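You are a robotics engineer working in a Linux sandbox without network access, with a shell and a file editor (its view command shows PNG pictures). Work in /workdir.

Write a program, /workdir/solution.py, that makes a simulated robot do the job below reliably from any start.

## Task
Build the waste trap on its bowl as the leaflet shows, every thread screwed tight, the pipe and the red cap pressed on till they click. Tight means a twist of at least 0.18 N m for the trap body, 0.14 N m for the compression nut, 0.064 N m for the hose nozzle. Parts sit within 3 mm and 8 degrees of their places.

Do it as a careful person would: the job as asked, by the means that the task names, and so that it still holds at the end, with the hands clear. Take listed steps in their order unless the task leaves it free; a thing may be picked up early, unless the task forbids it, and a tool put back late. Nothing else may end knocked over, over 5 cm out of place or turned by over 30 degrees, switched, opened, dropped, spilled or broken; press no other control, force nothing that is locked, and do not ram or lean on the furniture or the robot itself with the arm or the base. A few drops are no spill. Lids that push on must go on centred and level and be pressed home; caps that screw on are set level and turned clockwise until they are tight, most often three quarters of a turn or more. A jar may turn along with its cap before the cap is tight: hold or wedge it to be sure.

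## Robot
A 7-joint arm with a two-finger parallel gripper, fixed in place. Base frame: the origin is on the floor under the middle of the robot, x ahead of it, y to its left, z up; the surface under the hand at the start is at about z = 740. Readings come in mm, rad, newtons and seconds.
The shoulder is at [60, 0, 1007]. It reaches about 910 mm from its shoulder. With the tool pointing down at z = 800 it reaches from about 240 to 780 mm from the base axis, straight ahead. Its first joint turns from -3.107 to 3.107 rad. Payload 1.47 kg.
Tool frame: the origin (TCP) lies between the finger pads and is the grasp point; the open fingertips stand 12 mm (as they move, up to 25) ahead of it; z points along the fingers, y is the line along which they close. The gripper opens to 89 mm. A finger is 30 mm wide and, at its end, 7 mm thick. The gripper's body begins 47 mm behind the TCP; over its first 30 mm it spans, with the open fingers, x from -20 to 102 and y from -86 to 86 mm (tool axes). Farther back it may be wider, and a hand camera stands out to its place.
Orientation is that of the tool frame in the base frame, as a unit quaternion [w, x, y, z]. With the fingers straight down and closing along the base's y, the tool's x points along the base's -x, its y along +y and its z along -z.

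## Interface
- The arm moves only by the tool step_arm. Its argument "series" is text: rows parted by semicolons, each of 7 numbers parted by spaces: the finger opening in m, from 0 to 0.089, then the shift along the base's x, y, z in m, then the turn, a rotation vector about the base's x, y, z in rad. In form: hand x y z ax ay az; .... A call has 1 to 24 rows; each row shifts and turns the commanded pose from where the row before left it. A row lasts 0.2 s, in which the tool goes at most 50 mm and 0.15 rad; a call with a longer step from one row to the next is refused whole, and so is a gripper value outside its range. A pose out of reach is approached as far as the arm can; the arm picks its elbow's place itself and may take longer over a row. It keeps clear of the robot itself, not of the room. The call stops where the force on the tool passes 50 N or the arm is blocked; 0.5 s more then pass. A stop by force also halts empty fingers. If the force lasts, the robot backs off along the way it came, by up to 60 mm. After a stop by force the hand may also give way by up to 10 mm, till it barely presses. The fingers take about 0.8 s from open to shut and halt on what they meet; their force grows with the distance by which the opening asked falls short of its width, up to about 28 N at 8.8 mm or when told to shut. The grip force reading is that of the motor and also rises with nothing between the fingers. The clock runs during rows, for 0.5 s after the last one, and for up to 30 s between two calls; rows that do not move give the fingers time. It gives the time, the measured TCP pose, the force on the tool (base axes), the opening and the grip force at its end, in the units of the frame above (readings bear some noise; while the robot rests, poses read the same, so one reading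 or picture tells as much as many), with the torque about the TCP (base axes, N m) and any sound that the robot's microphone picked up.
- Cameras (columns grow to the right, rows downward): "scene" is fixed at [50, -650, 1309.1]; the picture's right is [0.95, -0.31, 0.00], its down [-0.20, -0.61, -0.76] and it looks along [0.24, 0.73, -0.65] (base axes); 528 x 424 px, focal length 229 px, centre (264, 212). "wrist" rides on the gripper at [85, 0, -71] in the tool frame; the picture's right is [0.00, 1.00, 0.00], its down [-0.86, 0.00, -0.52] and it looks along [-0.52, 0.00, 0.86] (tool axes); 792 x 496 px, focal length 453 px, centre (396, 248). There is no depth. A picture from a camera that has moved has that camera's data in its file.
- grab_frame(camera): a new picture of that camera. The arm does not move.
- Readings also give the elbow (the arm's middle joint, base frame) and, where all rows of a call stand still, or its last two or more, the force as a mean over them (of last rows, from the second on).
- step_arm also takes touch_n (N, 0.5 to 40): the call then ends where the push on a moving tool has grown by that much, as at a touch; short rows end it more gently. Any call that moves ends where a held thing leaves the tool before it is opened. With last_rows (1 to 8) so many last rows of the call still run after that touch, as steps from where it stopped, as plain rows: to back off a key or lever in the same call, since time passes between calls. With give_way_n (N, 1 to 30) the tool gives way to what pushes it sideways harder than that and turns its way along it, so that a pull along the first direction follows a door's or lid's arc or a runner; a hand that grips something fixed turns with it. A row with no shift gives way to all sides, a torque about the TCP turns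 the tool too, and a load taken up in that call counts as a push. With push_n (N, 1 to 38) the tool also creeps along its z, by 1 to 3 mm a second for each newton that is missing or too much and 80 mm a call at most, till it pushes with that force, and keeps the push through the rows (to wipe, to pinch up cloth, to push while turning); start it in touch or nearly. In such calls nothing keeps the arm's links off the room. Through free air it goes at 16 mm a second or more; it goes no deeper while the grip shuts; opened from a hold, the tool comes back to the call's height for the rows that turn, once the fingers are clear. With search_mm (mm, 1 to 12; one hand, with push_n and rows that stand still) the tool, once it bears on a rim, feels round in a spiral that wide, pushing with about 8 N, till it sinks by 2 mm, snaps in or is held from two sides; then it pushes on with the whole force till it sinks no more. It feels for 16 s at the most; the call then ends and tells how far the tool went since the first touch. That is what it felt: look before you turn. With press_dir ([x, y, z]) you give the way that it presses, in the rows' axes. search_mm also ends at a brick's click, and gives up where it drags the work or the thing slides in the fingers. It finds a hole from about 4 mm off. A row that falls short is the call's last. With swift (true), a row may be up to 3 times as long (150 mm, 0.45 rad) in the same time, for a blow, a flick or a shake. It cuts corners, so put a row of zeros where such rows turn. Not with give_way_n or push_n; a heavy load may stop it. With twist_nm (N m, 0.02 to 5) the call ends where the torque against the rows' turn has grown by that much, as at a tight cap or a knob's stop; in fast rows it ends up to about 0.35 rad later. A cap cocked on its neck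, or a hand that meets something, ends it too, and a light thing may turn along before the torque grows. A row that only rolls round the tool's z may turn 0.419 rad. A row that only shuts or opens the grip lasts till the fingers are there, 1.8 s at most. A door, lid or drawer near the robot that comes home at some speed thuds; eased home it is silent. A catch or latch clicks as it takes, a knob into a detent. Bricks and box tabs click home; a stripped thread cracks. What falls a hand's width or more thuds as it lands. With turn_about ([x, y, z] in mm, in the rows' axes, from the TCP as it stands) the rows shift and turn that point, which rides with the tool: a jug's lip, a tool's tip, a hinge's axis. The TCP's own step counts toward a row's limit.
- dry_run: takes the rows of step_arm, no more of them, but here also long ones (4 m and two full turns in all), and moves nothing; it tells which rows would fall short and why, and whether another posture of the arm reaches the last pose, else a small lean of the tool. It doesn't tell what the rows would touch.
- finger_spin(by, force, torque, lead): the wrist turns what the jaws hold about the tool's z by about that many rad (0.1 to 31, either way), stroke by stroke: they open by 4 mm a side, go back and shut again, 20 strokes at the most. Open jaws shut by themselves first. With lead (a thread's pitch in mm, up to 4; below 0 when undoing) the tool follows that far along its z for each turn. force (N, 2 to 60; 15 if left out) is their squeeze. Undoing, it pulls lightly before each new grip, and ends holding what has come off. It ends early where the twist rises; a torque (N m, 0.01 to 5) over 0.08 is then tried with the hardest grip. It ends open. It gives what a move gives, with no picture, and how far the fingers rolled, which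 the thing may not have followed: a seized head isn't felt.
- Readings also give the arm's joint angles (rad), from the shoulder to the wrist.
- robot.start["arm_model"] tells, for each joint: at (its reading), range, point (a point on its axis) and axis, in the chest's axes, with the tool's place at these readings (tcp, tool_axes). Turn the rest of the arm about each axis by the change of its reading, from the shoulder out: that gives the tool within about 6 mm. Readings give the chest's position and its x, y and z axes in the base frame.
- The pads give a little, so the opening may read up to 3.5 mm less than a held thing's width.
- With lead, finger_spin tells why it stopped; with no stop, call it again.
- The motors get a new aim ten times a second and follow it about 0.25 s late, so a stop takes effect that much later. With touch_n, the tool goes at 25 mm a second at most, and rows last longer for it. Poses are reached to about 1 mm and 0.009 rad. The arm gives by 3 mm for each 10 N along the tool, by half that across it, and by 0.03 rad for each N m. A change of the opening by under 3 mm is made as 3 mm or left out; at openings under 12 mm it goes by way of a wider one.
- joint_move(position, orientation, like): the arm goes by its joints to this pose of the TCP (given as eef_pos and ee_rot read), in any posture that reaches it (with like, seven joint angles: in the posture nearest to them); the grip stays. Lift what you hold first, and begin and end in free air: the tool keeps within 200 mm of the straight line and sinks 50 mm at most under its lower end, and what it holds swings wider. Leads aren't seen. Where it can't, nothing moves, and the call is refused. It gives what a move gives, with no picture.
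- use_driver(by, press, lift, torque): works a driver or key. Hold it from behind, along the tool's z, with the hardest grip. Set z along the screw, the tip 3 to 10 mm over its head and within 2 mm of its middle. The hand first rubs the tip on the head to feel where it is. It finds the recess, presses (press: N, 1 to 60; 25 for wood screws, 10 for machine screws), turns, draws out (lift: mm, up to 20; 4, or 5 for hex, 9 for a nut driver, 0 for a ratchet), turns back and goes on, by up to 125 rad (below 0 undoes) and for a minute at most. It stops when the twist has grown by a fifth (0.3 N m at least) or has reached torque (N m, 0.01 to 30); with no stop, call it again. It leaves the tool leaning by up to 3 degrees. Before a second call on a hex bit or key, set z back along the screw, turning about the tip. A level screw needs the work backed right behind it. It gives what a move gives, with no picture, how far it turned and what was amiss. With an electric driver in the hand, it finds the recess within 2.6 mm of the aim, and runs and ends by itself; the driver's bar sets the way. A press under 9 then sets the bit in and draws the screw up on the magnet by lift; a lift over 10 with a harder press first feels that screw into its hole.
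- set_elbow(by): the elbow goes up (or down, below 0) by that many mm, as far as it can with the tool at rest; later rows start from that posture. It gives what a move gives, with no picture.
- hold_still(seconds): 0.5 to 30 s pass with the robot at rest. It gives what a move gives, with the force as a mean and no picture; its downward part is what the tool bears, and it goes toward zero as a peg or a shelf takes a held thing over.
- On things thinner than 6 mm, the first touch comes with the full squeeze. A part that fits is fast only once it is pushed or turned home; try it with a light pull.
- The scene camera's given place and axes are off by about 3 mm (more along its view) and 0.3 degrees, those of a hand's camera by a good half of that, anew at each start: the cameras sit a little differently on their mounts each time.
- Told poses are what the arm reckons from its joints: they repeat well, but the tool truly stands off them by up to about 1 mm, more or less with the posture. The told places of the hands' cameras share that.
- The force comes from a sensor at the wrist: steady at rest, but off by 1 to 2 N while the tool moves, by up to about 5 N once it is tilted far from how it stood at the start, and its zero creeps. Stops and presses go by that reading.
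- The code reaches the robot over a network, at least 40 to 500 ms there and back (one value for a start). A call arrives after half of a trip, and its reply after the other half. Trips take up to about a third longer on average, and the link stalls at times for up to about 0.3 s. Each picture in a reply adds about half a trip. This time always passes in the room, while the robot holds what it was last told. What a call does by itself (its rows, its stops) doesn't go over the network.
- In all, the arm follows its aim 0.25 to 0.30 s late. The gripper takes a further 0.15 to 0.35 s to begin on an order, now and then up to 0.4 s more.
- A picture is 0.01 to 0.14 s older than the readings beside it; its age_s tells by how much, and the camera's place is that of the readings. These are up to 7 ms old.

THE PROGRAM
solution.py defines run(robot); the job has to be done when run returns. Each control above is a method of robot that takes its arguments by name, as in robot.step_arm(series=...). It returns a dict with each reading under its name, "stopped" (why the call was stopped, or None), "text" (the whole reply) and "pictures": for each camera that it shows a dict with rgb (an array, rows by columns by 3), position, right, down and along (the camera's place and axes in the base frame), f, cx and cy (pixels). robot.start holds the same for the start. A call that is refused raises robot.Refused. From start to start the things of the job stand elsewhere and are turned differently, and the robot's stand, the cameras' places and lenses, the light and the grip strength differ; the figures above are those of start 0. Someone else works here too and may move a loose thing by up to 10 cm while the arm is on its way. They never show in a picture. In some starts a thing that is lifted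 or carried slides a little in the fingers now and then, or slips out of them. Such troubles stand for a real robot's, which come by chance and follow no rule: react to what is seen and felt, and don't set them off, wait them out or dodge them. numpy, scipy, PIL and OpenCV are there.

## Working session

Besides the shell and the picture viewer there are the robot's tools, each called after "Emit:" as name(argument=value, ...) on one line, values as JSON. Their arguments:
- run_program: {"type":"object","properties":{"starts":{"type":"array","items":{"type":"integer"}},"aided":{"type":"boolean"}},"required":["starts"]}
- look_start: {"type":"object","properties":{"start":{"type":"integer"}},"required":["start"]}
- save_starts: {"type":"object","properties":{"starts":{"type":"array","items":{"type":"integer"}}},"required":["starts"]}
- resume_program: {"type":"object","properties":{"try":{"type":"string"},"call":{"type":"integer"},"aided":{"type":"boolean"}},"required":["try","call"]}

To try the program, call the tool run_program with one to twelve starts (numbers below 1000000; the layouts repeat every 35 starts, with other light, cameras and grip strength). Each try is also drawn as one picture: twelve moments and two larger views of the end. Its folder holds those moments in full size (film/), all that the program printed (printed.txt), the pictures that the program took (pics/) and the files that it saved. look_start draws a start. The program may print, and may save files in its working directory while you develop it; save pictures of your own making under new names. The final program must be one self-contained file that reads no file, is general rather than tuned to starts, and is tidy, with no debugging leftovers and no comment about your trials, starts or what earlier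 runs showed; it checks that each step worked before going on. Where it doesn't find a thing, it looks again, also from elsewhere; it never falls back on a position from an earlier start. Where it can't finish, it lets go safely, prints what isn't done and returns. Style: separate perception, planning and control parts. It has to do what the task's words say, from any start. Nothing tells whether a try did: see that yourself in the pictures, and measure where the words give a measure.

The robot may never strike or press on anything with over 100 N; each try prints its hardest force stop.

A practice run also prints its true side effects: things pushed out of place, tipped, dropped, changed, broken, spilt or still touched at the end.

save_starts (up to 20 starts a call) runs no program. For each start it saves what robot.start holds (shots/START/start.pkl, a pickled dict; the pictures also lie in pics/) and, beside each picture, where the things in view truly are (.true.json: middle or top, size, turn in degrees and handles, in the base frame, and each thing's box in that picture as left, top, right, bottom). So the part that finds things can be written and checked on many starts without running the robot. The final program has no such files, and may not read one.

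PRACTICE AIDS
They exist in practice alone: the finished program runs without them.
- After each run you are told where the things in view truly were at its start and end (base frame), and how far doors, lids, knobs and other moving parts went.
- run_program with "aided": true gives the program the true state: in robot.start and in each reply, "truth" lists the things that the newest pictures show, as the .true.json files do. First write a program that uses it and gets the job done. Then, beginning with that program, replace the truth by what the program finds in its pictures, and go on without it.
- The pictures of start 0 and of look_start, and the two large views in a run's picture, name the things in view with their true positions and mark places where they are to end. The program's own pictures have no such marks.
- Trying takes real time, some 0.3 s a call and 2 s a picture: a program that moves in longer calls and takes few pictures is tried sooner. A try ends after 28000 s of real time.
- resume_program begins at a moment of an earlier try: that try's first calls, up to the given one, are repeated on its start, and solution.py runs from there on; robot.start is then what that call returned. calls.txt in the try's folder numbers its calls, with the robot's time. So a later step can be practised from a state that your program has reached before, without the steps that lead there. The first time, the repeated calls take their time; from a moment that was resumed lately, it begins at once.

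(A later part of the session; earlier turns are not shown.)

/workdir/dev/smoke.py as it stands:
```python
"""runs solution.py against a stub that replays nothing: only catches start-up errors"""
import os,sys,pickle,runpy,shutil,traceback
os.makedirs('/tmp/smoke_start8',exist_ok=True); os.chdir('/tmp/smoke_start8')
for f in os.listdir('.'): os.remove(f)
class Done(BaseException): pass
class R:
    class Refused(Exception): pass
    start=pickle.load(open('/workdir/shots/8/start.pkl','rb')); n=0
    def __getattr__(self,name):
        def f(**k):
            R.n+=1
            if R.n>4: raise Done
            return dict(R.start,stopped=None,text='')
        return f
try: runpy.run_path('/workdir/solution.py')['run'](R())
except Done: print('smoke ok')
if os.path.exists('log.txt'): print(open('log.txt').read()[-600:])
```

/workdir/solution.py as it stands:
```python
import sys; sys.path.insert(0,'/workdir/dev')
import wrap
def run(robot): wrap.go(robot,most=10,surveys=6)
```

```bash
cd /workdir && cat dev/src/60_job*
```

```text
# ======================================================================================
# The job
# ======================================================================================

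class Scout:
    """Takes the camera to things, and keeps the world up to date with what it shows."""

    MOST_SURVEYS = 8
    NEAR, FAR = 250, 430        # distances to look from

    def __init__(self, hand):
        self.hand, self.arm, self.planner, self.world = hand, hand.arm, hand.planner, hand.world
        self.surveys = 0

    def survey(self):
        """Looks the whole table over."""
        if self.surveys == self.MOST_SURVEYS:
            raise Setback('it is nowhere on the table')
        world, pictures, tools = self.world, [], self.planner.sweep(self.surveys % 2)
        self.surveys += 1
        self.arm.set_opening(89)
        for tool, q, reached in zip(tools, *self.planner.chain.solve(tools)):
            if reached:
                if pictures or world.stand is None:
                    self.arm.go_by_joints(tool, q)
                else:
                    self.hand.travel(tool, q)
                pictures.append(self.hand.picture())
        if not world.read_layout(pictures, self.arm.width):
            raise Setback("the bowl's stand is not to be seen")
        world.read_parts(pictures, [part for part in PARTS if part not in world.built])

    def look_at(self, target, distance, but=None):
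        """Two pictures of a point, from well apart."""
        pictures = []
        for tool, q in self.planner.views(target, distance, but, self.hand.grasp is not None):
            self.hand.travel(tool, q)
            pictures.append(self.hand.picture(past_load=True))
        return pictures

    def find_stand(self):
        """Finds the stand after it has been moved."""
        for distance in (370, 430, 490):
            pictures = self.look_at(self.world.stand.p + 40 * UP, distance)
            if pictures and self.world.read_stand(pictures):
                return
        raise Setback("the bowl's stand is not to be seen")

    def locate(self, part):
        """Finds a part from close by: on the trap if it left the hand there, else on the table."""
        world = self.world
        if part not in world.perched and part in world.left and flat_distance(world.left[part].p, world.seat(part).p) < 45:
            world.perched[part] = Pose(world.home(part).p, yawed(world.left[part].yaw - world.stand.yaw))
        pose = self.inspect(part) if part in world.perched else None
        return self.find_loose(part) if pose is None else pose

    def find_loose(self, part):
        """Looks for a part where it was, then round there, then all over the table."""
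        world, distance, surveys = self.world, self.NEAR, self.surveys
        self.arm.set_opening(89)
        target = self.last_place(part)
        for _ in range(8):
            if target is None:
                if self.surveys > surveys + 1:
                    break
                self.survey()
                target, distance = self.last_place(part) if part in world.loose else None, self.NEAR
                continue
            pictures = self.look_at(target, distance, part)
            if world.stand_has_moved(pictures):
                self.find_stand()
            world.read_parts(pictures, world.moved_parts(pictures, part))
            sighting = search(part, pictures, world)
            if sighting:
                world.loose[part] = sighting.pose
                if distance == self.NEAR and flat_distance(self.last_place(part), target) < 60:
                    world.left.pop(part, None)
                    return sighting.pose
                target, distance = self.last_place(part), self.NEAR
            else:
                world.loose.pop(part, None)
                self.planner.failed.extend(picture.tool for picture in pictures)
                target, distance = (target if distance == self.NEAR else None), self.FAR
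        raise Setback('it is not to be seen')

    def last_place(self, part):
        if part in self.world.loose:
            return self.world.loose[part].apply(part.shape.middle)
        if part in self.world.left:
            return np.array([*self.world.left[part].apply(part.shape.middle)[:2], TABLE + 2 * SLAB])
        return None

    def confirm(self, part):
        """Looks at a part once more from the standoff."""
        pose = self.world.recheck(part, self.hand.picture())
        if pose is None:
            raise Setback('it is no longer where it was')
        return pose

    def measure_hold(self, picture):
        grasp = self.hand.grasp
        grasp.hold = read_hold(grasp.part, grasp.hold, self.arm.pose, picture)

    def inspect(self, part):
        """The pose of the part that was put on the trap, or None if it isn't there."""
        world = self.world
        self.arm.set_opening(89)
        for _ in range(2):
            pictures = self.look_at(world.seat(part).apply(part.shape.middle), 210, part)
            if pictures and world.track_stand(pictures, [(part.shape, world.stand @ world.perched[part])]):
                world.read_yaws(pictures)
                sighting = world.read_on_trap(part, (world.stand @ world.perched.pop(part)).yaw, pictures)
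                if sighting:
                    world.perched[part] = world.stand.inverse() @ sighting.pose
                return sighting and sighting.pose
            self.find_stand()
        raise Setback('the trap could not be measured')

    def sight_trap(self, part):
        """Measures the trap, with a part on it, from where the hand is."""
        picture = self.hand.picture()
        if not self.world.track_stand([picture], [(part.shape, self.world.stand @ self.world.perched[part])]):
            raise Setback('the trap has been moved')
        return picture


class Job:
    """Builds the trap, part by part."""

    TRIES = 10              # for each part
    CLICK_FORCE = 46.0      # a push fit goes home under less than this
    THUMB_FORCE = 12.0      # to press down what has no click to pass

    def __init__(self, robot):
        self.arm, self.world = Arm(robot), World()
        self.planner = Planner(Chain(robot.start), self.world)
        self.hand = Hand(self.arm, self.planner)
        self.scout = Scout(self.hand)
        self.clicks = 0         # how many clicks had been heard when the part at hand was picked up

    def run(self):
        for part in PARTS:
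            if not self.fit(part):
                break
        self.stand_clear()
        left = [part.name for part in PARTS if part not in self.world.built]
        print('Not done: ' + ', '.join(left) + '.' if left else 'The trap is built.')

    def fit(self, part):
        """Gets a part home. After a setback it goes on from how things then stand."""
        self.planner.failed.clear()
        for _ in range(self.TRIES):
            try:
                self.bring(part)
                self.finish(part)
                return True
            except Setback as setback:
                print(f'{part.name}: {setback}')
                self.recover()
        return False

    def recover(self):
        """Backs off, and sets down what the hand still holds."""
        hand, planner = self.hand, self.planner
        if self.world.stand is None:
            return
        try:
            if hand.grasp and hand.grasp.part in self.world.perched:
                hand.let_go()
            hand.back_off()
            if hand.grasp:
                part, pose = hand.grasp.part, hand.held
                turns = [resting_turn(hand.grasp, tilts) for tilts in ([0], [part.laid, -part.laid], [np.pi])][part is INLET:]
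                rests = (planner.resting_place(hand.grasp, R, planner.spots(part, pose.p)) for R in [*turns, pose.R])
                rest = next((rest for rest in rests if rest is not None), None)
                if rest is not None:
                    self.put_down(rest)
        except Setback as setback:
            print(setback)

    def stand_clear(self):
        """Leaves the hand empty and well over everything."""
        arm, hand = self.arm, self.hand
        if self.world.stand is None:
            return
        try:
            if hand.grasp:
                hand.touch_down(arm.aim.shifted(-10 * UP), 3, arm.pose.p[2] - TABLE)
                hand.let_go()
            q = self.planner.raised(arm.q, self.world.top() + 80, arm.opening, None)
            if q is not None:
                hand.go_over(self.planner.chain.forward(q)[0][0], q)
        except Setback as setback:
            print(setback)

    # ---- from the table to the trap

    def bring(self, part):
        """Gets a part onto the trap, after turning it or fetching it nearer if need be."""
        for _ in range(4):
            if self.hand.grasp:
                return self.set_on()
            pose = self.scout.locate(part)
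            if self.world.entered(part, pose):
                self.world.loose.pop(part, None)
                self.world.perched[part] = self.world.stand.inverse() @ pose
                return
            self.world.loose[part] = pose
            transfer = self.planner.transfer(part, pose, self.arm.q)
            if transfer is None:
                self.shove(part)
                continue
            self.pick(transfer.grasp)
            if transfer.rest is not None:
                self.put_down(transfer.rest)
        raise Setback('it does not come to lie as it should')

    def shove(self, part):
        """Slides a part that can't be gripped where it lies to a better place."""
        pose = self.world.loose[part]
        self.planner.failed.clear()
        stroke = self.planner.shove(part, pose, self.arm.q)
        if stroke is None:
            raise Setback('there is no way to grip it')
        tool, shift = stroke
        self.arm.set_opening(0)
        self.hand.travel(tool.backed(STANDOFF))
        self.hand.shove(tool, shift)
        self.world.loose[part] = pose.shifted(shift)

    def pick(self, grasp):
        part, hand = grasp.part, self.hand
        self.arm.set_opening(grasp.opening)
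        hand.travel(grasp.tool(self.world.loose[part]).backed(STANDOFF))
        hand.close_on(grasp, self.planner.above_floor(grasp, self.scout.confirm(part)))
        hand.lift()
        self.clicks = self.arm.clicks
        self.scout.measure_hold(hand.picture())

    def put_down(self, rest):
        hand = self.hand
        hand.travel(hand.grasp.tool(rest).shifted(30 * UP))
        self.scout.measure_hold(hand.picture())
        hand.set_down(rest)

    def hover(self):
        """Holds the part over its seat, and measures both. Gives the pose that it would have on the seat."""
        hand, world, grasp = self.hand, self.world, self.hand.grasp
        part = grasp.part
        for _ in range(5):
            pose = self.planner.over_seat(grasp)
            if pose is None:
                raise Setback('the trap is out of reach in this grasp')
            hand.travel(grasp.tool(pose).shifted((part.mouth + HOVER) * UP))
            picture, pose = hand.picture(), world.stand.inverse() @ pose
            self.scout.measure_hold(picture)
            held = hand.held
            if not world.track_stand([picture], [(part.shape, held)]):
                self.scout.find_stand()
            elif flat_distance(held.p, (world.stand @ pose).p) < 5 and held.tilt < deg(5):
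                return world.stand @ pose
        raise Setback('the trap could not be measured')

    def lower(self, seat):
        """Lowers the held part onto the trap. Gives whether it has met the trap as it should."""
        hand, grasp, part = self.hand, self.hand.grasp, self.hand.grasp.part
        if part.clicks or part.aslant and not hand.upright:
            tool = grasp.tool(seat.shifted((4 if part is INLET else max(part.thread - 2, 0)) * UP))
            entry = grasp.tool(seat.shifted(part.mouth * UP))
            if hand.touch_down(entry, 3, entry.p[2] - tool.p[2]) is not None:
                hand.press(15 if part is INLET else 6, tool.p[2] + 2)
            return self.world.entered(part, hand.held) and not self.world.stand_has_moved([hand.picture()])
        entry, dip = seat.shifted(part.mouth * UP), 0.0
        if grasp.by_wall:       # its far side dips, and the more so if a leaning hand's outer finger would meet the trap first
            dip = deg(4) + 0.6 * max(angle_between(grasp.hold.axis, -UP) - part.lean, 0) * (part is not SEAL)
            entry = entry.turned(turn(dip * unit(np.cross(grasp.tool(entry).p - entry.p, UP))), entry.p)
        over = hand.touch_down(grasp.tool(entry), 1.5 if part.ring else 3, 7)
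        return over is not None and over < (2 + 15 * dip if grasp.by_wall else 3 if part.ring else 1.5)

    def set_on(self):
        """Puts the held part on the trap, as far as this grasp takes it."""
        arm, hand, world, part = self.arm, self.hand, self.world, self.hand.grasp.part
        for _ in range(3):
            seat, height = self.hover(), arm.aim.p[2]
            if self.lower(seat):
                pose = world.stand.inverse() @ hand.held
                if part.ring:
                    hand.let_go()
                if not (part.ring and hand.grasp):
                    world.perched[part] = pose
                    return
            arm.shift((height - arm.aim.p[2]) * UP, 4)
        raise Setback('it does not go on')

    # ---- home

    def finish(self, part):
        """Takes the part that sits on the trap home, and checks the result."""
        world = self.world
        (self.screw_home if part.thread else self.press_home)(part)
        world.perched[part] = world.home(part)
        seen = self.scout.inspect(part)
        if seen is None:
            raise Setback('it is not on the trap')
        miss = world.seat(part).inverse() @ seen
        if np.linalg.norm(miss.p) > 2.5 or miss.tilt > deg(6):
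            raise Setback('it does not sit as it should')
        if part.keyed and abs(miss.yaw - part.lead_in) > deg(4.5 if part.thread else 7):
            if part.thread:
                self.planner.overrun -= np.clip(miss.yaw - part.lead_in, -deg(6), deg(6)) / 2
                self.regrasp(part)
                self.hand.unscrew()
            raise Setback('it does not face as it should')
        del world.perched[part]
        world.built[part] = world.home(part) @ Pose(R=yawed(miss.yaw * part.keyed))

    def regrasp(self, part, roll=0.0):
        """Takes the part that sits on the trap from straight above, with room for a roll."""
        arm, hand, world, (radius, height) = self.arm, self.hand, self.world, part.grip
        hand.let_go()
        opening, pose = 2 * radius + Hand.REGRIP, Pose(world.perched[part].p, yawed(world.perched[part].yaw))
        tool = self.planner.from_above(part, opening, world.stand @ pose, height, roll)
        if tool is None:
            raise Setback('the trap is out of reach')
        arm.set_opening(opening)
        hand.travel(tool.backed(STANDOFF))
        grasp = Grasp(part, tool.inverse() @ world.stand @ pose, 2 * radius, opening)
        picture = self.scout.sight_trap(part)
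        seen = refine(part.shape, world.stand @ pose, [picture], SEATED, (7, 5, 3, 2, 1.5))[0]
        hand.close_on(grasp, Pose(seen.p, yawed(seen.yaw if part.keyed else (world.stand @ pose).yaw)))

    def screw_home(self, part):
        """Screws a part tight. One that has only just been set on has all its thread to go; else its height tells."""
        arm, hand, world = self.arm, self.hand, self.world
        height = min(world.perched[part].p[2] - world.home(part).p[2], part.thread)
        free = THREAD_ANGLE - 0.45 if hand.grasp else THREAD_ANGLE * max(height - 1.5, 0) / part.thread
        if hand.grasp is None or not hand.upright:
            self.regrasp(part)
        hand.press(3, arm.pose.p[2] - 4)
        if not hand.screw(free):
            raise Setback('it did not come tight')
        hand.let_go()

    def face(self, part):
        """Turns a part that sits loosely on the trap to its mark. It springs back a little when it is let go."""
        hand, world = self.hand, self.world
        for _ in range(4):
            seen = self.scout.inspect(part)
            if seen is None or not world.entered(part, seen):
                raise Setback('it is not on the trap')
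            roll = wrap(seen.yaw - world.seat(part).yaw)
            if abs(roll) < deg(2):
                return
            self.regrasp(part, roll)
            hand.turn_by(wrap(hand.held.yaw - world.seat(part).yaw) + np.sign(roll) * deg(1.5), 0.1, hand.held.p, 0, twist_nm=0.5)
            world.perched[part] = world.stand.inverse() @ hand.held
            hand.let_go()
        if abs(roll) > deg(5):
            raise Setback('it does not turn')

    def press_home(self, part):
        """Presses a part down: a push fit till it clicks, and a ring till it lies flat."""
        arm = self.arm
        self.hand.let_go()
        if part.keyed and arm.clicks == self.clicks:
            self.face(part)
        if part.clicks:
            wanted = self.CLICK_FORCE if arm.clicks == self.clicks else self.THUMB_FORCE
            force, _ = self.thumb(part, wanted)
            if arm.clicks == self.clicks and force < wanted - 2:
                raise Setback('it did not click')
        elif not any(self.thumb(part, self.THUMB_FORCE, across)[1] < 2
                     for across in heading(bearing(arm.pose.R[:, 1]) + deg([0, 90, 45, 135]))):
            raise Setback('it does not go down')

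    def thumb(self, part, force, across=None):
        """Presses the part on the trap down with the fingertips, unless it is felt to lie flat already.

        Gives the force, and how far over its seat it then is.
        """
        arm, hand, world = self.arm, self.hand, self.world
        planned, (opening, height) = world.seat(part), part.thumb
        tool = self.planner.from_above(part, opening, planned, height, across=across)
        if tool is None:
            raise Setback('the trap is out of reach')
        arm.set_opening(opening)
        hand.travel(tool.backed(30))
        self.scout.sight_trap(part)
        tool = tool.shifted(world.seat(part).p - planned.p)
        over = hand.touch_down(tool, 2, 6)
        if over is None or part.clicks and over > 0.6 * part.mouth:
            raise Setback('the fingers did not meet it where they should')
        force = hand.press(force, tool.p[2] - 10, till_click=part.clicks) if part.clicks or over > 1 else 0
        over = arm.pose.p[2] - tool.p[2]
        hand.withdraw(30)
        return force, over


def run(robot):
    Job(robot).run()
```

```bash
cd /workdir && python3 dev/smoke.py && echo ok; cat dev/sum.py
```

```text
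smoke ok
== ======== sealing ring call 0 cpu 0
== find_loose(sealing ring) #0 t=0
#1 step_1  p=[ 409.   343.5 1078.5] tl=0.0 j7=-2.36 F=[0. 0. 0.] T=[0.0, 0.0, 0.0] w=88.7/89 ff=0.1 ['']
==   survey() #1 t=0
#2 joint  p=[ 409.   343.5 1078.5] tl=0.0 j7=-2.36 F=[0. 0. 0.] T=[0.0, 0.0, 0.0] w=88.7/89 ff=0.1 ['']
#3 step_1  p=[ 409.   343.5 1078.5] tl=0.0 j7=-2.36 F=[0. 0. 0.] T=[0.0, 0.0, 0.0] w=88.7/89 ff=0.1 ['']

ok
"""per-start summary of a run: setbacks, contacts, measurements"""
import sys,glob,re
for d in sorted(glob.glob(f'/workdir/runs/{sys.argv[1]}_start*'),key=lambda d:int(d.split('start')[1])):
    L=open(d+'/log.txt').read().split('\n'); o=[]; part=''; n=0; last=''
    for l in L:
        m=re.match(r'#(\d+)',l)
        if m:
            n=m.group(1)
            if 'leant' in l or 'stops so far' in l and 'force' in l.split('stopped')[-1] and 'changed by' not in l: o.append(f'!{n}')
        if '========' in l: part=l.split('========')[1].split(' call')[0].split(); o.append('|'+(part[0][:4] if part[-1]=='washer' else part[-1][:4]))
        elif 'SETBACK' in l:
            t=l.split('SETBACK ')[1]
            if (t,n)!=last: o.append(f'[{n}:{t[:22]}]')
            last=(t,n)
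        elif 'touch_down() ->' in l and len(sys.argv)>2: v=l.split('-> ')[1].strip(); o.append('t'+(v if v=='None' else f'{float(v):.0f}'))
        elif ' spin(' in l: o.append('+' if 'True' in l else '-')
        elif 'press() ->' in l and float(l.split('-> ')[1])>9: o.append(f"P{float(l.split('-> ')[1]):.0f}")
        elif 'HEARD' in l: o.append('*'+l.split('heard: ')[1][:5].strip("',"))
        elif ' put_down(' in l: o.append('put')
        elif ' regrasp(' in l: o.append('rg')
        elif ' find_stand(' in l: o.append('STAND')
        elif ' survey(' in l: o.append('sv')
        elif 'hover()' in l: o.append('h')
        elif 'carry() -> False' in l: o.append('HIGH')
        elif 'CRASH' in l or 'ABORT' in l or '== END' in l: o.append(l[3:22])
    print(d.split('start')[1],' '.join(o).replace('+ +','++').replace('- -','--').replace('+ +','++').replace('- +','-+'))
```

Emit:
run_program(starts=[82,83,84,85,86,87,91,97,98,99,101,102], aided=true)

```text
start 82: the program ran to its end; ended at 1036 s after 505 calls; force stops 0; side effects: none; picture: runs/055_start82/film.png
truly, at the start (base frame, mm): trap bowl stand middle [254.0, 420.0, 770.0], turned 170.0 degrees; sealing ring middle [36.0, 578.0, 768.0], turned -59.0 degrees; compression washer middle [-14.0, 664.0, 769.0], turned -59.0 degrees; flat washer middle [544.0, 102.0, 768.0], turned -41.0 degrees; trap body middle [218.0, 630.0, 787.0], turned 39.0 degrees; compression nut middle [114.0, 630.0, 761.0], turned 102.0 degrees; inlet pipe middle [594.0, 237.0, 797.0], turned -41.0 degrees; hose nozzle middle [527.0, 184.0, 769.0], turned 75.0 degrees; blanking cap middle [497.0, 309.0, 758.0], turned -144.0 degrees; trap parts board middle [71.0, 657.0, 754.0], turned -59.0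 degrees
truly, at the end (base frame, mm): trap bowl stand middle [252.0, 420.0, 770.0], turned 171.0 degrees; flat washer middle [252.0, 420.0, 912.0], turned 9.0 degrees; trap body middle [251.0, 407.0, 825.0], turned 172.0 degrees; compression nut middle [252.0, 420.0, 857.0], turned 38.0 degrees; inlet pipe middle [277.0, 416.0, 875.0], turned 172.0 degrees; hose nozzle middle [318.0, 410.0, 908.0], turned 58.0 degrees; blanking cap middle [318.0, 410.0, 921.0], turned -140.0 degrees; trap leaflet middle [550.0, 602.0, 873.0], turned -44.0 degrees; trap parts board middle [71.0, 657.0, 754.0], turned -59.0 degrees
The trap is built.

start 83: the program ran to its end; ended at 1183 s after 595 calls; force stops 0; side effects: none; picture: runs/055_start83/film.png
truly, at the start (base frame, mm): trap bowl stand middle [339.0, 419.0, 770.0], turned 37.0 degrees; sealing ring middle [59.0, 573.0, 768.0], turned -62.0 degrees; compression washer middle [13.0, 662.0, 769.0], turned -62.0 degrees; flat washer middle [489.0, 154.0, 768.0], turned -50.0 degrees; trap body middle [180.0, 605.0, 787.0], turned -175.0 degrees; compression nut middle [109.0, 766.0, 761.0], turned -17.0 degrees; inlet pipe middle [670.0, 253.0, 765.0], turned -83.0 degrees; hose nozzle middle [479.0, 251.0, 769.0], turned 53.0 degrees; blanking cap middle [388.0, 173.0, 758.0], turned 57.0 degrees; trap parts board middle [98.0, 650.0, 754.0], turned -62.0 degrees
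truly, at the end (base frame, mm): trap bowl stand middle [339.0, 419.0, 770.0], turned 37.0 degrees; flat washer middle [338.0, 418.0, 912.0], turned -23.0 degrees; trap body middle [332.0, 430.0, 825.0], turned 33.0 degrees; compression nut middle [339.0, 419.0, 858.0], turned -46.0 degrees; inlet pipe middle [319.0, 404.0, 875.0], turned 37.0 degrees; hose nozzle middle [286.0, 379.0, 908.0], turned 80.0 degrees; blanking cap middle [286.0, 379.0, 921.0], turned 12.0 degrees; trap leaflet middle [532.0, 635.0, 873.0], turned -46.0 degrees; inlet parts board middle [504.0, 245.0, 759.0], turned -50.0 degrees; trap parts board middle [99.0, 650.0, 754.0], turned -62.0 degrees
The trap is built.

start 84: the program ran to its end; ended at 1123 s after 476 calls; force stops 0; side effects: none; picture: runs/055_start84/film.png
truly, at the start (base frame, mm): trap bowl stand middle [301.0, 327.0, 770.0], turned -49.0 degrees; sealing ring middle [97.0, 448.0, 768.0], turned -47.0 degrees; compression washer middle [29.0, 522.0, 769.0], turned -47.0 degrees; flat washer middle [484.0, 37.0, 768.0], turned -50.0 degrees; trap body middle [260.0, 550.0, 787.0], turned -63.0 degrees; compression nut middle [98.0, 666.0, 761.0], turned 159.0 degrees; inlet pipe middle [554.0, 163.0, 797.0], turned -50.0 degrees; hose nozzle middle [484.0, 140.0, 769.0], turned -63.0 degrees; blanking cap middle [489.0, 242.0, 758.0], turned -71.0 degrees; inlet parts board middle [499.0, 128.0, 759.0], turned -50.0 degrees; trap leaflet middle [470.0, 602.0, 873.0], turned -48.0 degrees
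truly, at the end (base frame, mm): trap bowl stand middle [300.0, 326.0, 770.0], turned -56.0 degrees; flat washer middle [299.0, 326.0, 912.0], turned -1.0 degrees; trap body middle [310.0, 333.0, 825.0], turned -56.0 degrees; compression nut middle [300.0, 326.0, 858.0], turned 111.0 degrees; inlet pipe middle [285.0, 346.0, 875.0], turned -55.0 degrees; hose nozzle middle [261.0, 380.0, 908.0], turned 35.0 degrees; blanking cap middle [261.0, 380.0, 921.0], turned -127.0 degrees; trap parts board middle [114.0, 533.0, 754.0], turned -47.0 degrees; trap leaflet middle [470.0, 602.0, 873.0], turned -48.0 degrees; inlet parts board middle [499.0, 128.0, 759.0], turned -50.0 degrees
sealing ring: it has left the fingers
The trap is built.

start 85: the program ran to its end; ended at 1105 s after 533 calls; force stops 0; side effects: none; picture: runs/055_start85/film.png
truly, at the start (base frame, mm): trap bowl stand middle [391.0, 447.0, 770.0], turned 61.0 degrees; sealing ring middle [223.0, 586.0, 768.0], turned -24.0 degrees; compression washer middle [132.0, 627.0, 769.0], turned -24.0 degrees; flat washer middle [620.0, 163.0, 768.0], turned -45.0 degrees; trap body middle [308.0, 703.0, 787.0], turned 14.0 degrees; compression nut middle [53.0, 639.0, 758.0], turned -161.0 degrees; inlet pipe middle [588.0, 242.0, 774.0], turned -87.0 degrees; hose nozzle middle [703.0, 169.0, 769.0], turned 74.0 degrees; blanking cap middle [536.0, 203.0, 758.0], turned 70.0 degrees; inlet parts board middle [628.0, 255.0, 759.0], turned -45.0 degrees
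truly, at the end (base frame, mm): trap bowl stand middle [390.0, 446.0, 770.0], turned 56.0 degrees; flat washer middle [389.0, 447.0, 912.0], turned -1.0 degrees; trap body middle [379.0, 454.0, 825.0], turned 56.0 degrees; compression nut middle [390.0, 446.0, 858.0], turned 63.0 degrees; inlet pipe middle [376.0, 426.0, 875.0], turned 56.0 degrees; hose nozzle middle [353.0, 391.0, 908.0], turned 114.0 degrees; blanking cap middle [353.0, 391.0, 921.0], turned 19.0 degrees; trap parts board middle [206.0, 670.0, 754.0], turned -24.0 degrees; trap leaflet middle [626.0, 662.0, 873.0], turned -44.0 degrees; inlet parts board middle [628.0, 255.0, 759.0], turned -45.0 degrees
sealing ring: it has left the fingers
The trap is built.

start 86: the program ran to its end; ended at 1244 s after 627 calls; force stops 0; side effects: none; picture: runs/055_start86/film.png
truly, at the start (base frame, mm): trap bowl stand middle [315.0, 396.0, 770.0], turned 156.0 degrees; sealing ring middle [160.0, 567.0, 768.0], turned -41.0 degrees; compression washer middle [84.0, 633.0, 769.0], turned -41.0 degrees; flat washer middle [575.0, 174.0, 768.0], turned -41.0 degrees; trap body middle [347.0, 674.0, 784.0], turned 18.0 degrees; compression nut middle [137.0, 811.0, 758.0], turned 4.0 degrees; inlet pipe middle [625.0, 310.0, 797.0], turned -41.0 degrees; hose nozzle middle [682.0, 214.0, 769.0], turned 41.0 degrees; blanking cap middle [478.0, 300.0, 758.0], turned 80.0 degrees; trap parts board middle [168.0, 653.0, 754.0], turned -41.0 degrees
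truly, at the end (base frame, mm): trap bowl stand middle [315.0, 395.0, 770.0], turned 155.0 degrees; flat washer middle [315.0, 396.0, 912.0], turned -5.0 degrees; trap body middle [310.0, 384.0, 825.0], turned 157.0 degrees; compression nut middle [315.0, 395.0, 858.0], turned 19.0 degrees; inlet pipe middle [337.0, 385.0, 875.0], turned 155.0 degrees; hose nozzle middle [375.0, 368.0, 908.0], turned 20.0 degrees; blanking cap middle [375.0, 368.0, 921.0], turned 26.0 degrees; inlet parts board middle [576.0, 267.0, 759.0], turned -41.0 degrees; trap parts board middle [168.0, 653.0, 754.0], turned -41.0 degrees; trap leaflet middle [562.0, 675.0, 873.0], turned -45.0 degrees
trap body: it is no longer where it was
trap body: it has left the fingers
The trap is built.

start 87: the program ran to its end; ended at 1199 s after 518 calls; force stops 0; side effects: none; picture: runs/055_start87/film.png
truly, at the start (base frame, mm): trap bowl stand middle [505.0, 113.0, 770.0], turned -96.0 degrees; sealing ring middle [433.0, 343.0, 768.0], turned -77.0 degrees; compression washer middle [412.0, 440.0, 769.0], turned -77.0 degrees; flat washer middle [435.0, -255.0, 768.0], turned -88.0 degrees; trap body middle [561.0, 390.0, 787.0], turned 95.0 degrees; compression nut middle [339.0, 428.0, 760.0], turned -76.0 degrees; inlet pipe middle [568.0, -199.0, 797.0], turned -88.0 degrees; hose nozzle middle [535.0, -302.0, 769.0], turned -67.0 degrees; blanking cap middle [375.0, -266.0, 758.0], turned 169.0 degrees; inlet parts board middle [504.0, -193.0, 759.0], turned -88.0 degrees
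truly, at the end (base frame, mm): trap bowl stand middle [504.0, 113.0, 770.0], turned -102.0 degrees; flat washer middle [504.0, 113.0, 912.0], turned -39.0 degrees; trap body middle [516.0, 110.0, 825.0], turned -103.0 degrees; compression nut middle [504.0, 113.0, 858.0], turned -105.0 degrees; inlet pipe middle [509.0, 137.0, 875.0], turned -103.0 degrees; hose nozzle middle [519.0, 178.0, 908.0], turned 21.0 degrees; blanking cap middle [519.0, 178.0, 921.0], turned 156.0 degrees; trap leaflet middle [773.0, 159.0, 873.0], turned -91.0 degrees; inlet parts board middle [504.0, -193.0, 759.0], turned -88.0 degrees; trap parts board middle [491.0, 407.0, 754.0], turned -78.0 degrees
trap body: it has left the fingers
The trap is built.

start 91: the program ran to its end; ended at 1117 s after 543 calls; force stops 0; side effects: none; picture: runs/055_start91/film.png
truly, at the start (base frame, mm): trap bowl stand middle [319.0, 313.0, 770.0], turned -105.0 degrees; sealing ring middle [110.0, 447.0, 768.0], turned -48.0 degrees; compression washer middle [43.0, 521.0, 769.0], turned -48.0 degrees; flat washer middle [573.0, 47.0, 768.0], turned -39.0 degrees; trap body middle [290.0, 522.0, 787.0], turned -127.0 degrees; compression nut middle [90.0, 643.0, 761.0], turned 131.0 degrees; inlet pipe middle [586.0, 154.0, 771.0], turned -111.0 degrees; hose nozzle middle [518.0, 91.0, 769.0], turned -39.0 degrees; blanking cap middle [422.0, 192.0, 746.0], turned 111.0 degrees; inlet parts board middle [570.0, 139.0, 759.0], turned -39.0 degrees; trap leaflet middle [484.0, 565.0, 873.0], turned -46.0 degrees
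truly, at the end (base frame, mm): trap bowl stand middle [319.0, 313.0, 770.0], turned -110.0 degrees; flat washer middle [318.0, 312.0, 912.0], turned 9.0 degrees; trap body middle [331.0, 308.0, 825.0], turned -111.0 degrees; compression nut middle [319.0, 313.0, 858.0], turned 89.0 degrees; inlet pipe middle [328.0, 336.0, 875.0], turned -111.0 degrees; hose nozzle middle [342.0, 374.0, 908.0], turned 7.0 degrees; blanking cap middle [342.0, 374.0, 921.0], turned -36.0 degrees; trap leaflet middle [484.0, 565.0, 873.0], turned -46.0 degrees; trap parts board middle [129.0, 531.0, 754.0], turned -48.0 degrees; inlet parts board middle [570.0, 139.0, 759.0], turned -39.0 degrees
The trap is built.

start 97: the program ran to its end; ended at 1508 s after 870 calls; force stops 0; side effects: none; picture: runs/055_start97/film.png
truly, at the start (base frame, mm): trap bowl stand middle [417.0, 386.0, 770.0], turned 115.0 degrees; sealing ring middle [244.0, 525.0, 768.0], turned -34.0 degrees; compression washer middle [161.0, 581.0, 769.0], turned -34.0 degrees; flat washer middle [621.0, 102.0, 768.0], turned -39.0 degrees; trap body middle [372.0, 569.0, 785.0], turned -4.0 degrees; compression nut middle [94.0, 538.0, 760.0], turned 136.0 degrees; inlet pipe middle [737.0, 155.0, 764.0], turned 65.0 degrees; hose nozzle middle [630.0, 227.0, 769.0], turned 35.0 degrees; blanking cap middle [472.0, 269.0, 746.0], turned -88.0 degrees; inlet parts board middle [619.0, 194.0, 759.0], turned -39.0 degrees
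truly, at the end (base frame, mm): trap bowl stand middle [416.0, 386.0, 770.0], turned 105.0 degrees; flat washer middle [416.0, 385.0, 912.0], turned 18.0 degrees; trap body middle [403.0, 382.0, 825.0], turned 106.0 degrees; compression nut middle [416.0, 386.0, 858.0], turned 116.0 degrees; inlet pipe middle [423.0, 362.0, 875.0], turned 106.0 degrees; hose nozzle middle [434.0, 322.0, 908.0], turned 115.0 degrees; blanking cap middle [434.0, 322.0, 921.0], turned -152.0 degrees; trap leaflet middle [662.0, 577.0, 873.0], turned -45.0 degrees; inlet parts board middle [619.0, 194.0, 759.0], turned -39.0 degrees; trap parts board middle [242.0, 611.0, 754.0], turned -34.0 degrees
trap body: it is no longer where it was
red cap: it does not come to lie as it should
red cap: it does not come to lie as it should
flat washer: it has left the fingers
flat washer: it has left the fingers
The trap is built.

start 98: the program ran to its end; ended at 1493 s after 732 calls; force stops 0; side effects: none; picture: runs/055_start98/film.png
truly, at the start (base frame, mm): trap bowl stand middle [430.0, 470.0, 770.0], turned 154.0 degrees; sealing ring middle [246.0, 567.0, 768.0], turned -38.0 degrees; compression washer middle [167.0, 628.0, 769.0], turned -38.0 degrees; flat washer middle [617.0, 133.0, 768.0], turned -42.0 degrees; trap body middle [392.0, 799.0, 767.0], turned -42.0 degrees; compression nut middle [185.0, 512.0, 758.0], turned 28.0 degrees; inlet pipe middle [774.0, 177.0, 763.0], turned 67.0 degrees; hose nozzle middle [653.0, 277.0, 769.0], turned -175.0 degrees; blanking cap middle [594.0, 424.0, 746.0], turned -7.0 degrees
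truly, at the end (base frame, mm): trap bowl stand middle [435.0, 469.0, 770.0], turned 145.0 degrees; sealing ring middle [434.0, 470.0, 788.0], turned -68.0 degrees; flat washer middle [434.0, 469.0, 912.0], turned 10.0 degrees; trap body middle [427.0, 458.0, 825.0], turned 146.0 degrees; compression nut middle [435.0, 469.0, 857.0], turned 0.0 degrees; inlet pipe middle [455.0, 455.0, 875.0], turned 147.0 degrees; hose nozzle middle [490.0, 432.0, 908.0], turned 177.0 degrees; blanking cap middle [490.0, 432.0, 921.0], turned 134.0 degrees; trap parts board middle [250.0, 653.0, 754.0], turned -38.0 degrees; trap leaflet middle [648.0, 661.0, 873.0], turned -43.0 degrees; inlet parts board middle [620.0, 225.0, 759.0], turned -42.0 degrees
red cap: the arm was stopped on its way (out of reach)
The trap is built.

start 99: the program ran to its end; ended at 1177 s after 586 calls; force stops 0; side effects: none; picture: runs/055_start99/film.png
truly, at the start (base frame, mm): trap bowl stand middle [309.0, 356.0, 770.0], turned -152.0 degrees; sealing ring middle [127.0, 512.0, 768.0], turned -48.0 degrees; compression washer middle [60.0, 586.0, 769.0], turned -48.0 degrees; flat washer middle [539.0, 100.0, 768.0], turned -45.0 degrees; trap body middle [285.0, 479.0, 767.0], turned 154.0 degrees; compression nut middle [100.0, 723.0, 758.0], turned 66.0 degrees; inlet pipe middle [615.0, 182.0, 779.0], turned 177.0 degrees; hose nozzle middle [626.0, 85.0, 757.0], turned -87.0 degrees; blanking cap middle [513.0, 73.0, 758.0], turned -59.0 degrees; trap parts board middle [145.0, 596.0, 754.0], turned -48.0 degrees
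truly, at the end (base frame, mm): trap bowl stand middle [308.0, 355.0, 770.0], turned -155.0 degrees; flat washer middle [308.0, 355.0, 912.0], turned 2.0 degrees; trap body middle [314.0, 343.0, 825.0], turned -155.0 degrees; compression nut middle [308.0, 355.0, 858.0], turned 10.0 degrees; inlet pipe middle [331.0, 365.0, 875.0], turned -155.0 degrees; hose nozzle middle [368.0, 382.0, 908.0], turned -2.0 degrees; blanking cap middle [368.0, 382.0, 921.0], turned -51.0 degrees; trap leaflet middle [529.0, 602.0, 873.0], turned -45.0 degrees; inlet parts board middle [546.0, 192.0, 759.0], turned -45.0 degrees; trap parts board middle [146.0, 596.0, 754.0], turned -48.0 degrees
sealing ring: it has left the fingers
The trap is built.

start 101: the program ran to its end; ended at 1239 s after 609 calls; force stops 0; side effects: none; picture: runs/055_start101/film.png
truly, at the start (base frame, mm): trap bowl stand middle [340.0, 394.0, 770.0], turned -121.0 degrees; sealing ring middle [147.0, 500.0, 768.0], turned -55.0 degrees; compression washer middle [90.0, 582.0, 769.0], turned -55.0 degrees; flat washer middle [535.0, 125.0, 768.0], turned -53.0 degrees; trap body middle [262.0, 546.0, 787.0], turned -31.0 degrees; compression nut middle [116.0, 691.0, 758.0], turned -3.0 degrees; inlet pipe middle [598.0, 222.0, 779.0], turned 93.0 degrees; hose nozzle middle [629.0, 142.0, 769.0], turned 159.0 degrees; blanking cap middle [391.0, 132.0, 746.0], turned -38.0 degrees; inlet parts board middle [555.0, 215.0, 759.0], turned -53.0 degrees
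truly, at the end (base frame, mm): trap bowl stand middle [339.0, 394.0, 770.0], turned -128.0 degrees; flat washer middle [339.0, 394.0, 912.0], turned -27.0 degrees; trap body middle [350.0, 386.0, 825.0], turned -128.0 degrees; compression nut middle [339.0, 394.0, 858.0], turned -69.0 degrees; inlet pipe middle [355.0, 413.0, 875.0], turned -129.0 degrees; hose nozzle middle [381.0, 445.0, 908.0], turned -163.0 degrees; blanking cap middle [381.0, 445.0, 921.0], turned 165.0 degrees; trap parts board middle [176.0, 581.0, 754.0], turned -55.0 degrees; trap leaflet middle [576.0, 591.0, 873.0], turned -47.0 degrees; inlet parts board middle [555.0, 215.0, 759.0], turned -53.0 degrees
flat washer: it has left the fingers
The trap is built.

start 102: the program ran to its end; ended at 1710 s after 809 calls; force stops 0; side effects: none; picture: runs/055_start102/film.png
truly, at the start (base frame, mm): trap bowl stand middle [380.0, 395.0, 770.0], turned -64.0 degrees; sealing ring middle [188.0, 478.0, 768.0], turned -26.0 degrees; compression washer middle [98.0, 523.0, 769.0], turned -26.0 degrees; flat washer middle [556.0, 102.0, 768.0], turned -51.0 degrees; trap body middle [388.0, 597.0, 767.0], turned -108.0 degrees; compression nut middle [104.0, 655.0, 761.0], turned -156.0 degrees; inlet pipe middle [689.0, 222.0, 768.0], turned -31.0 degrees; hose nozzle middle [512.0, 156.0, 769.0], turned -51.0 degrees; blanking cap middle [560.0, 300.0, 758.0], turned -82.0 degrees; inlet parts board middle [573.0, 192.0, 759.0], turned -51.0 degrees
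truly, at the end (base frame, mm): trap bowl stand middle [380.0, 396.0, 770.0], turned -68.0 degrees; flat washer middle [380.0, 396.0, 912.0], turned -17.0 degrees; trap body middle [392.0, 401.0, 825.0], turned -66.0 degrees; compression nut middle [380.0, 396.0, 857.0], turned 125.0 degrees; inlet pipe middle [370.0, 418.0, 875.0], turned -67.0 degrees; hose nozzle middle [354.0, 456.0, 908.0], turned 28.0 degrees; blanking cap middle [354.0, 456.0, 921.0], turned -77.0 degrees; trap leaflet middle [591.0, 570.0, 873.0], turned -46.0 degrees; trap parts board middle [174.0, 564.0, 754.0], turned -27.0 degrees; inlet parts board middle [573.0, 192.0, 759.0], turned -51.0 degrees
red cap: it does not sit as it should
red cap: it does not sit as it should
red cap: it does not sit as it should
red cap: it does not sit as it should
red cap: it does not sit as it should
red cap: it does not sit as it should
The trap is built.
```

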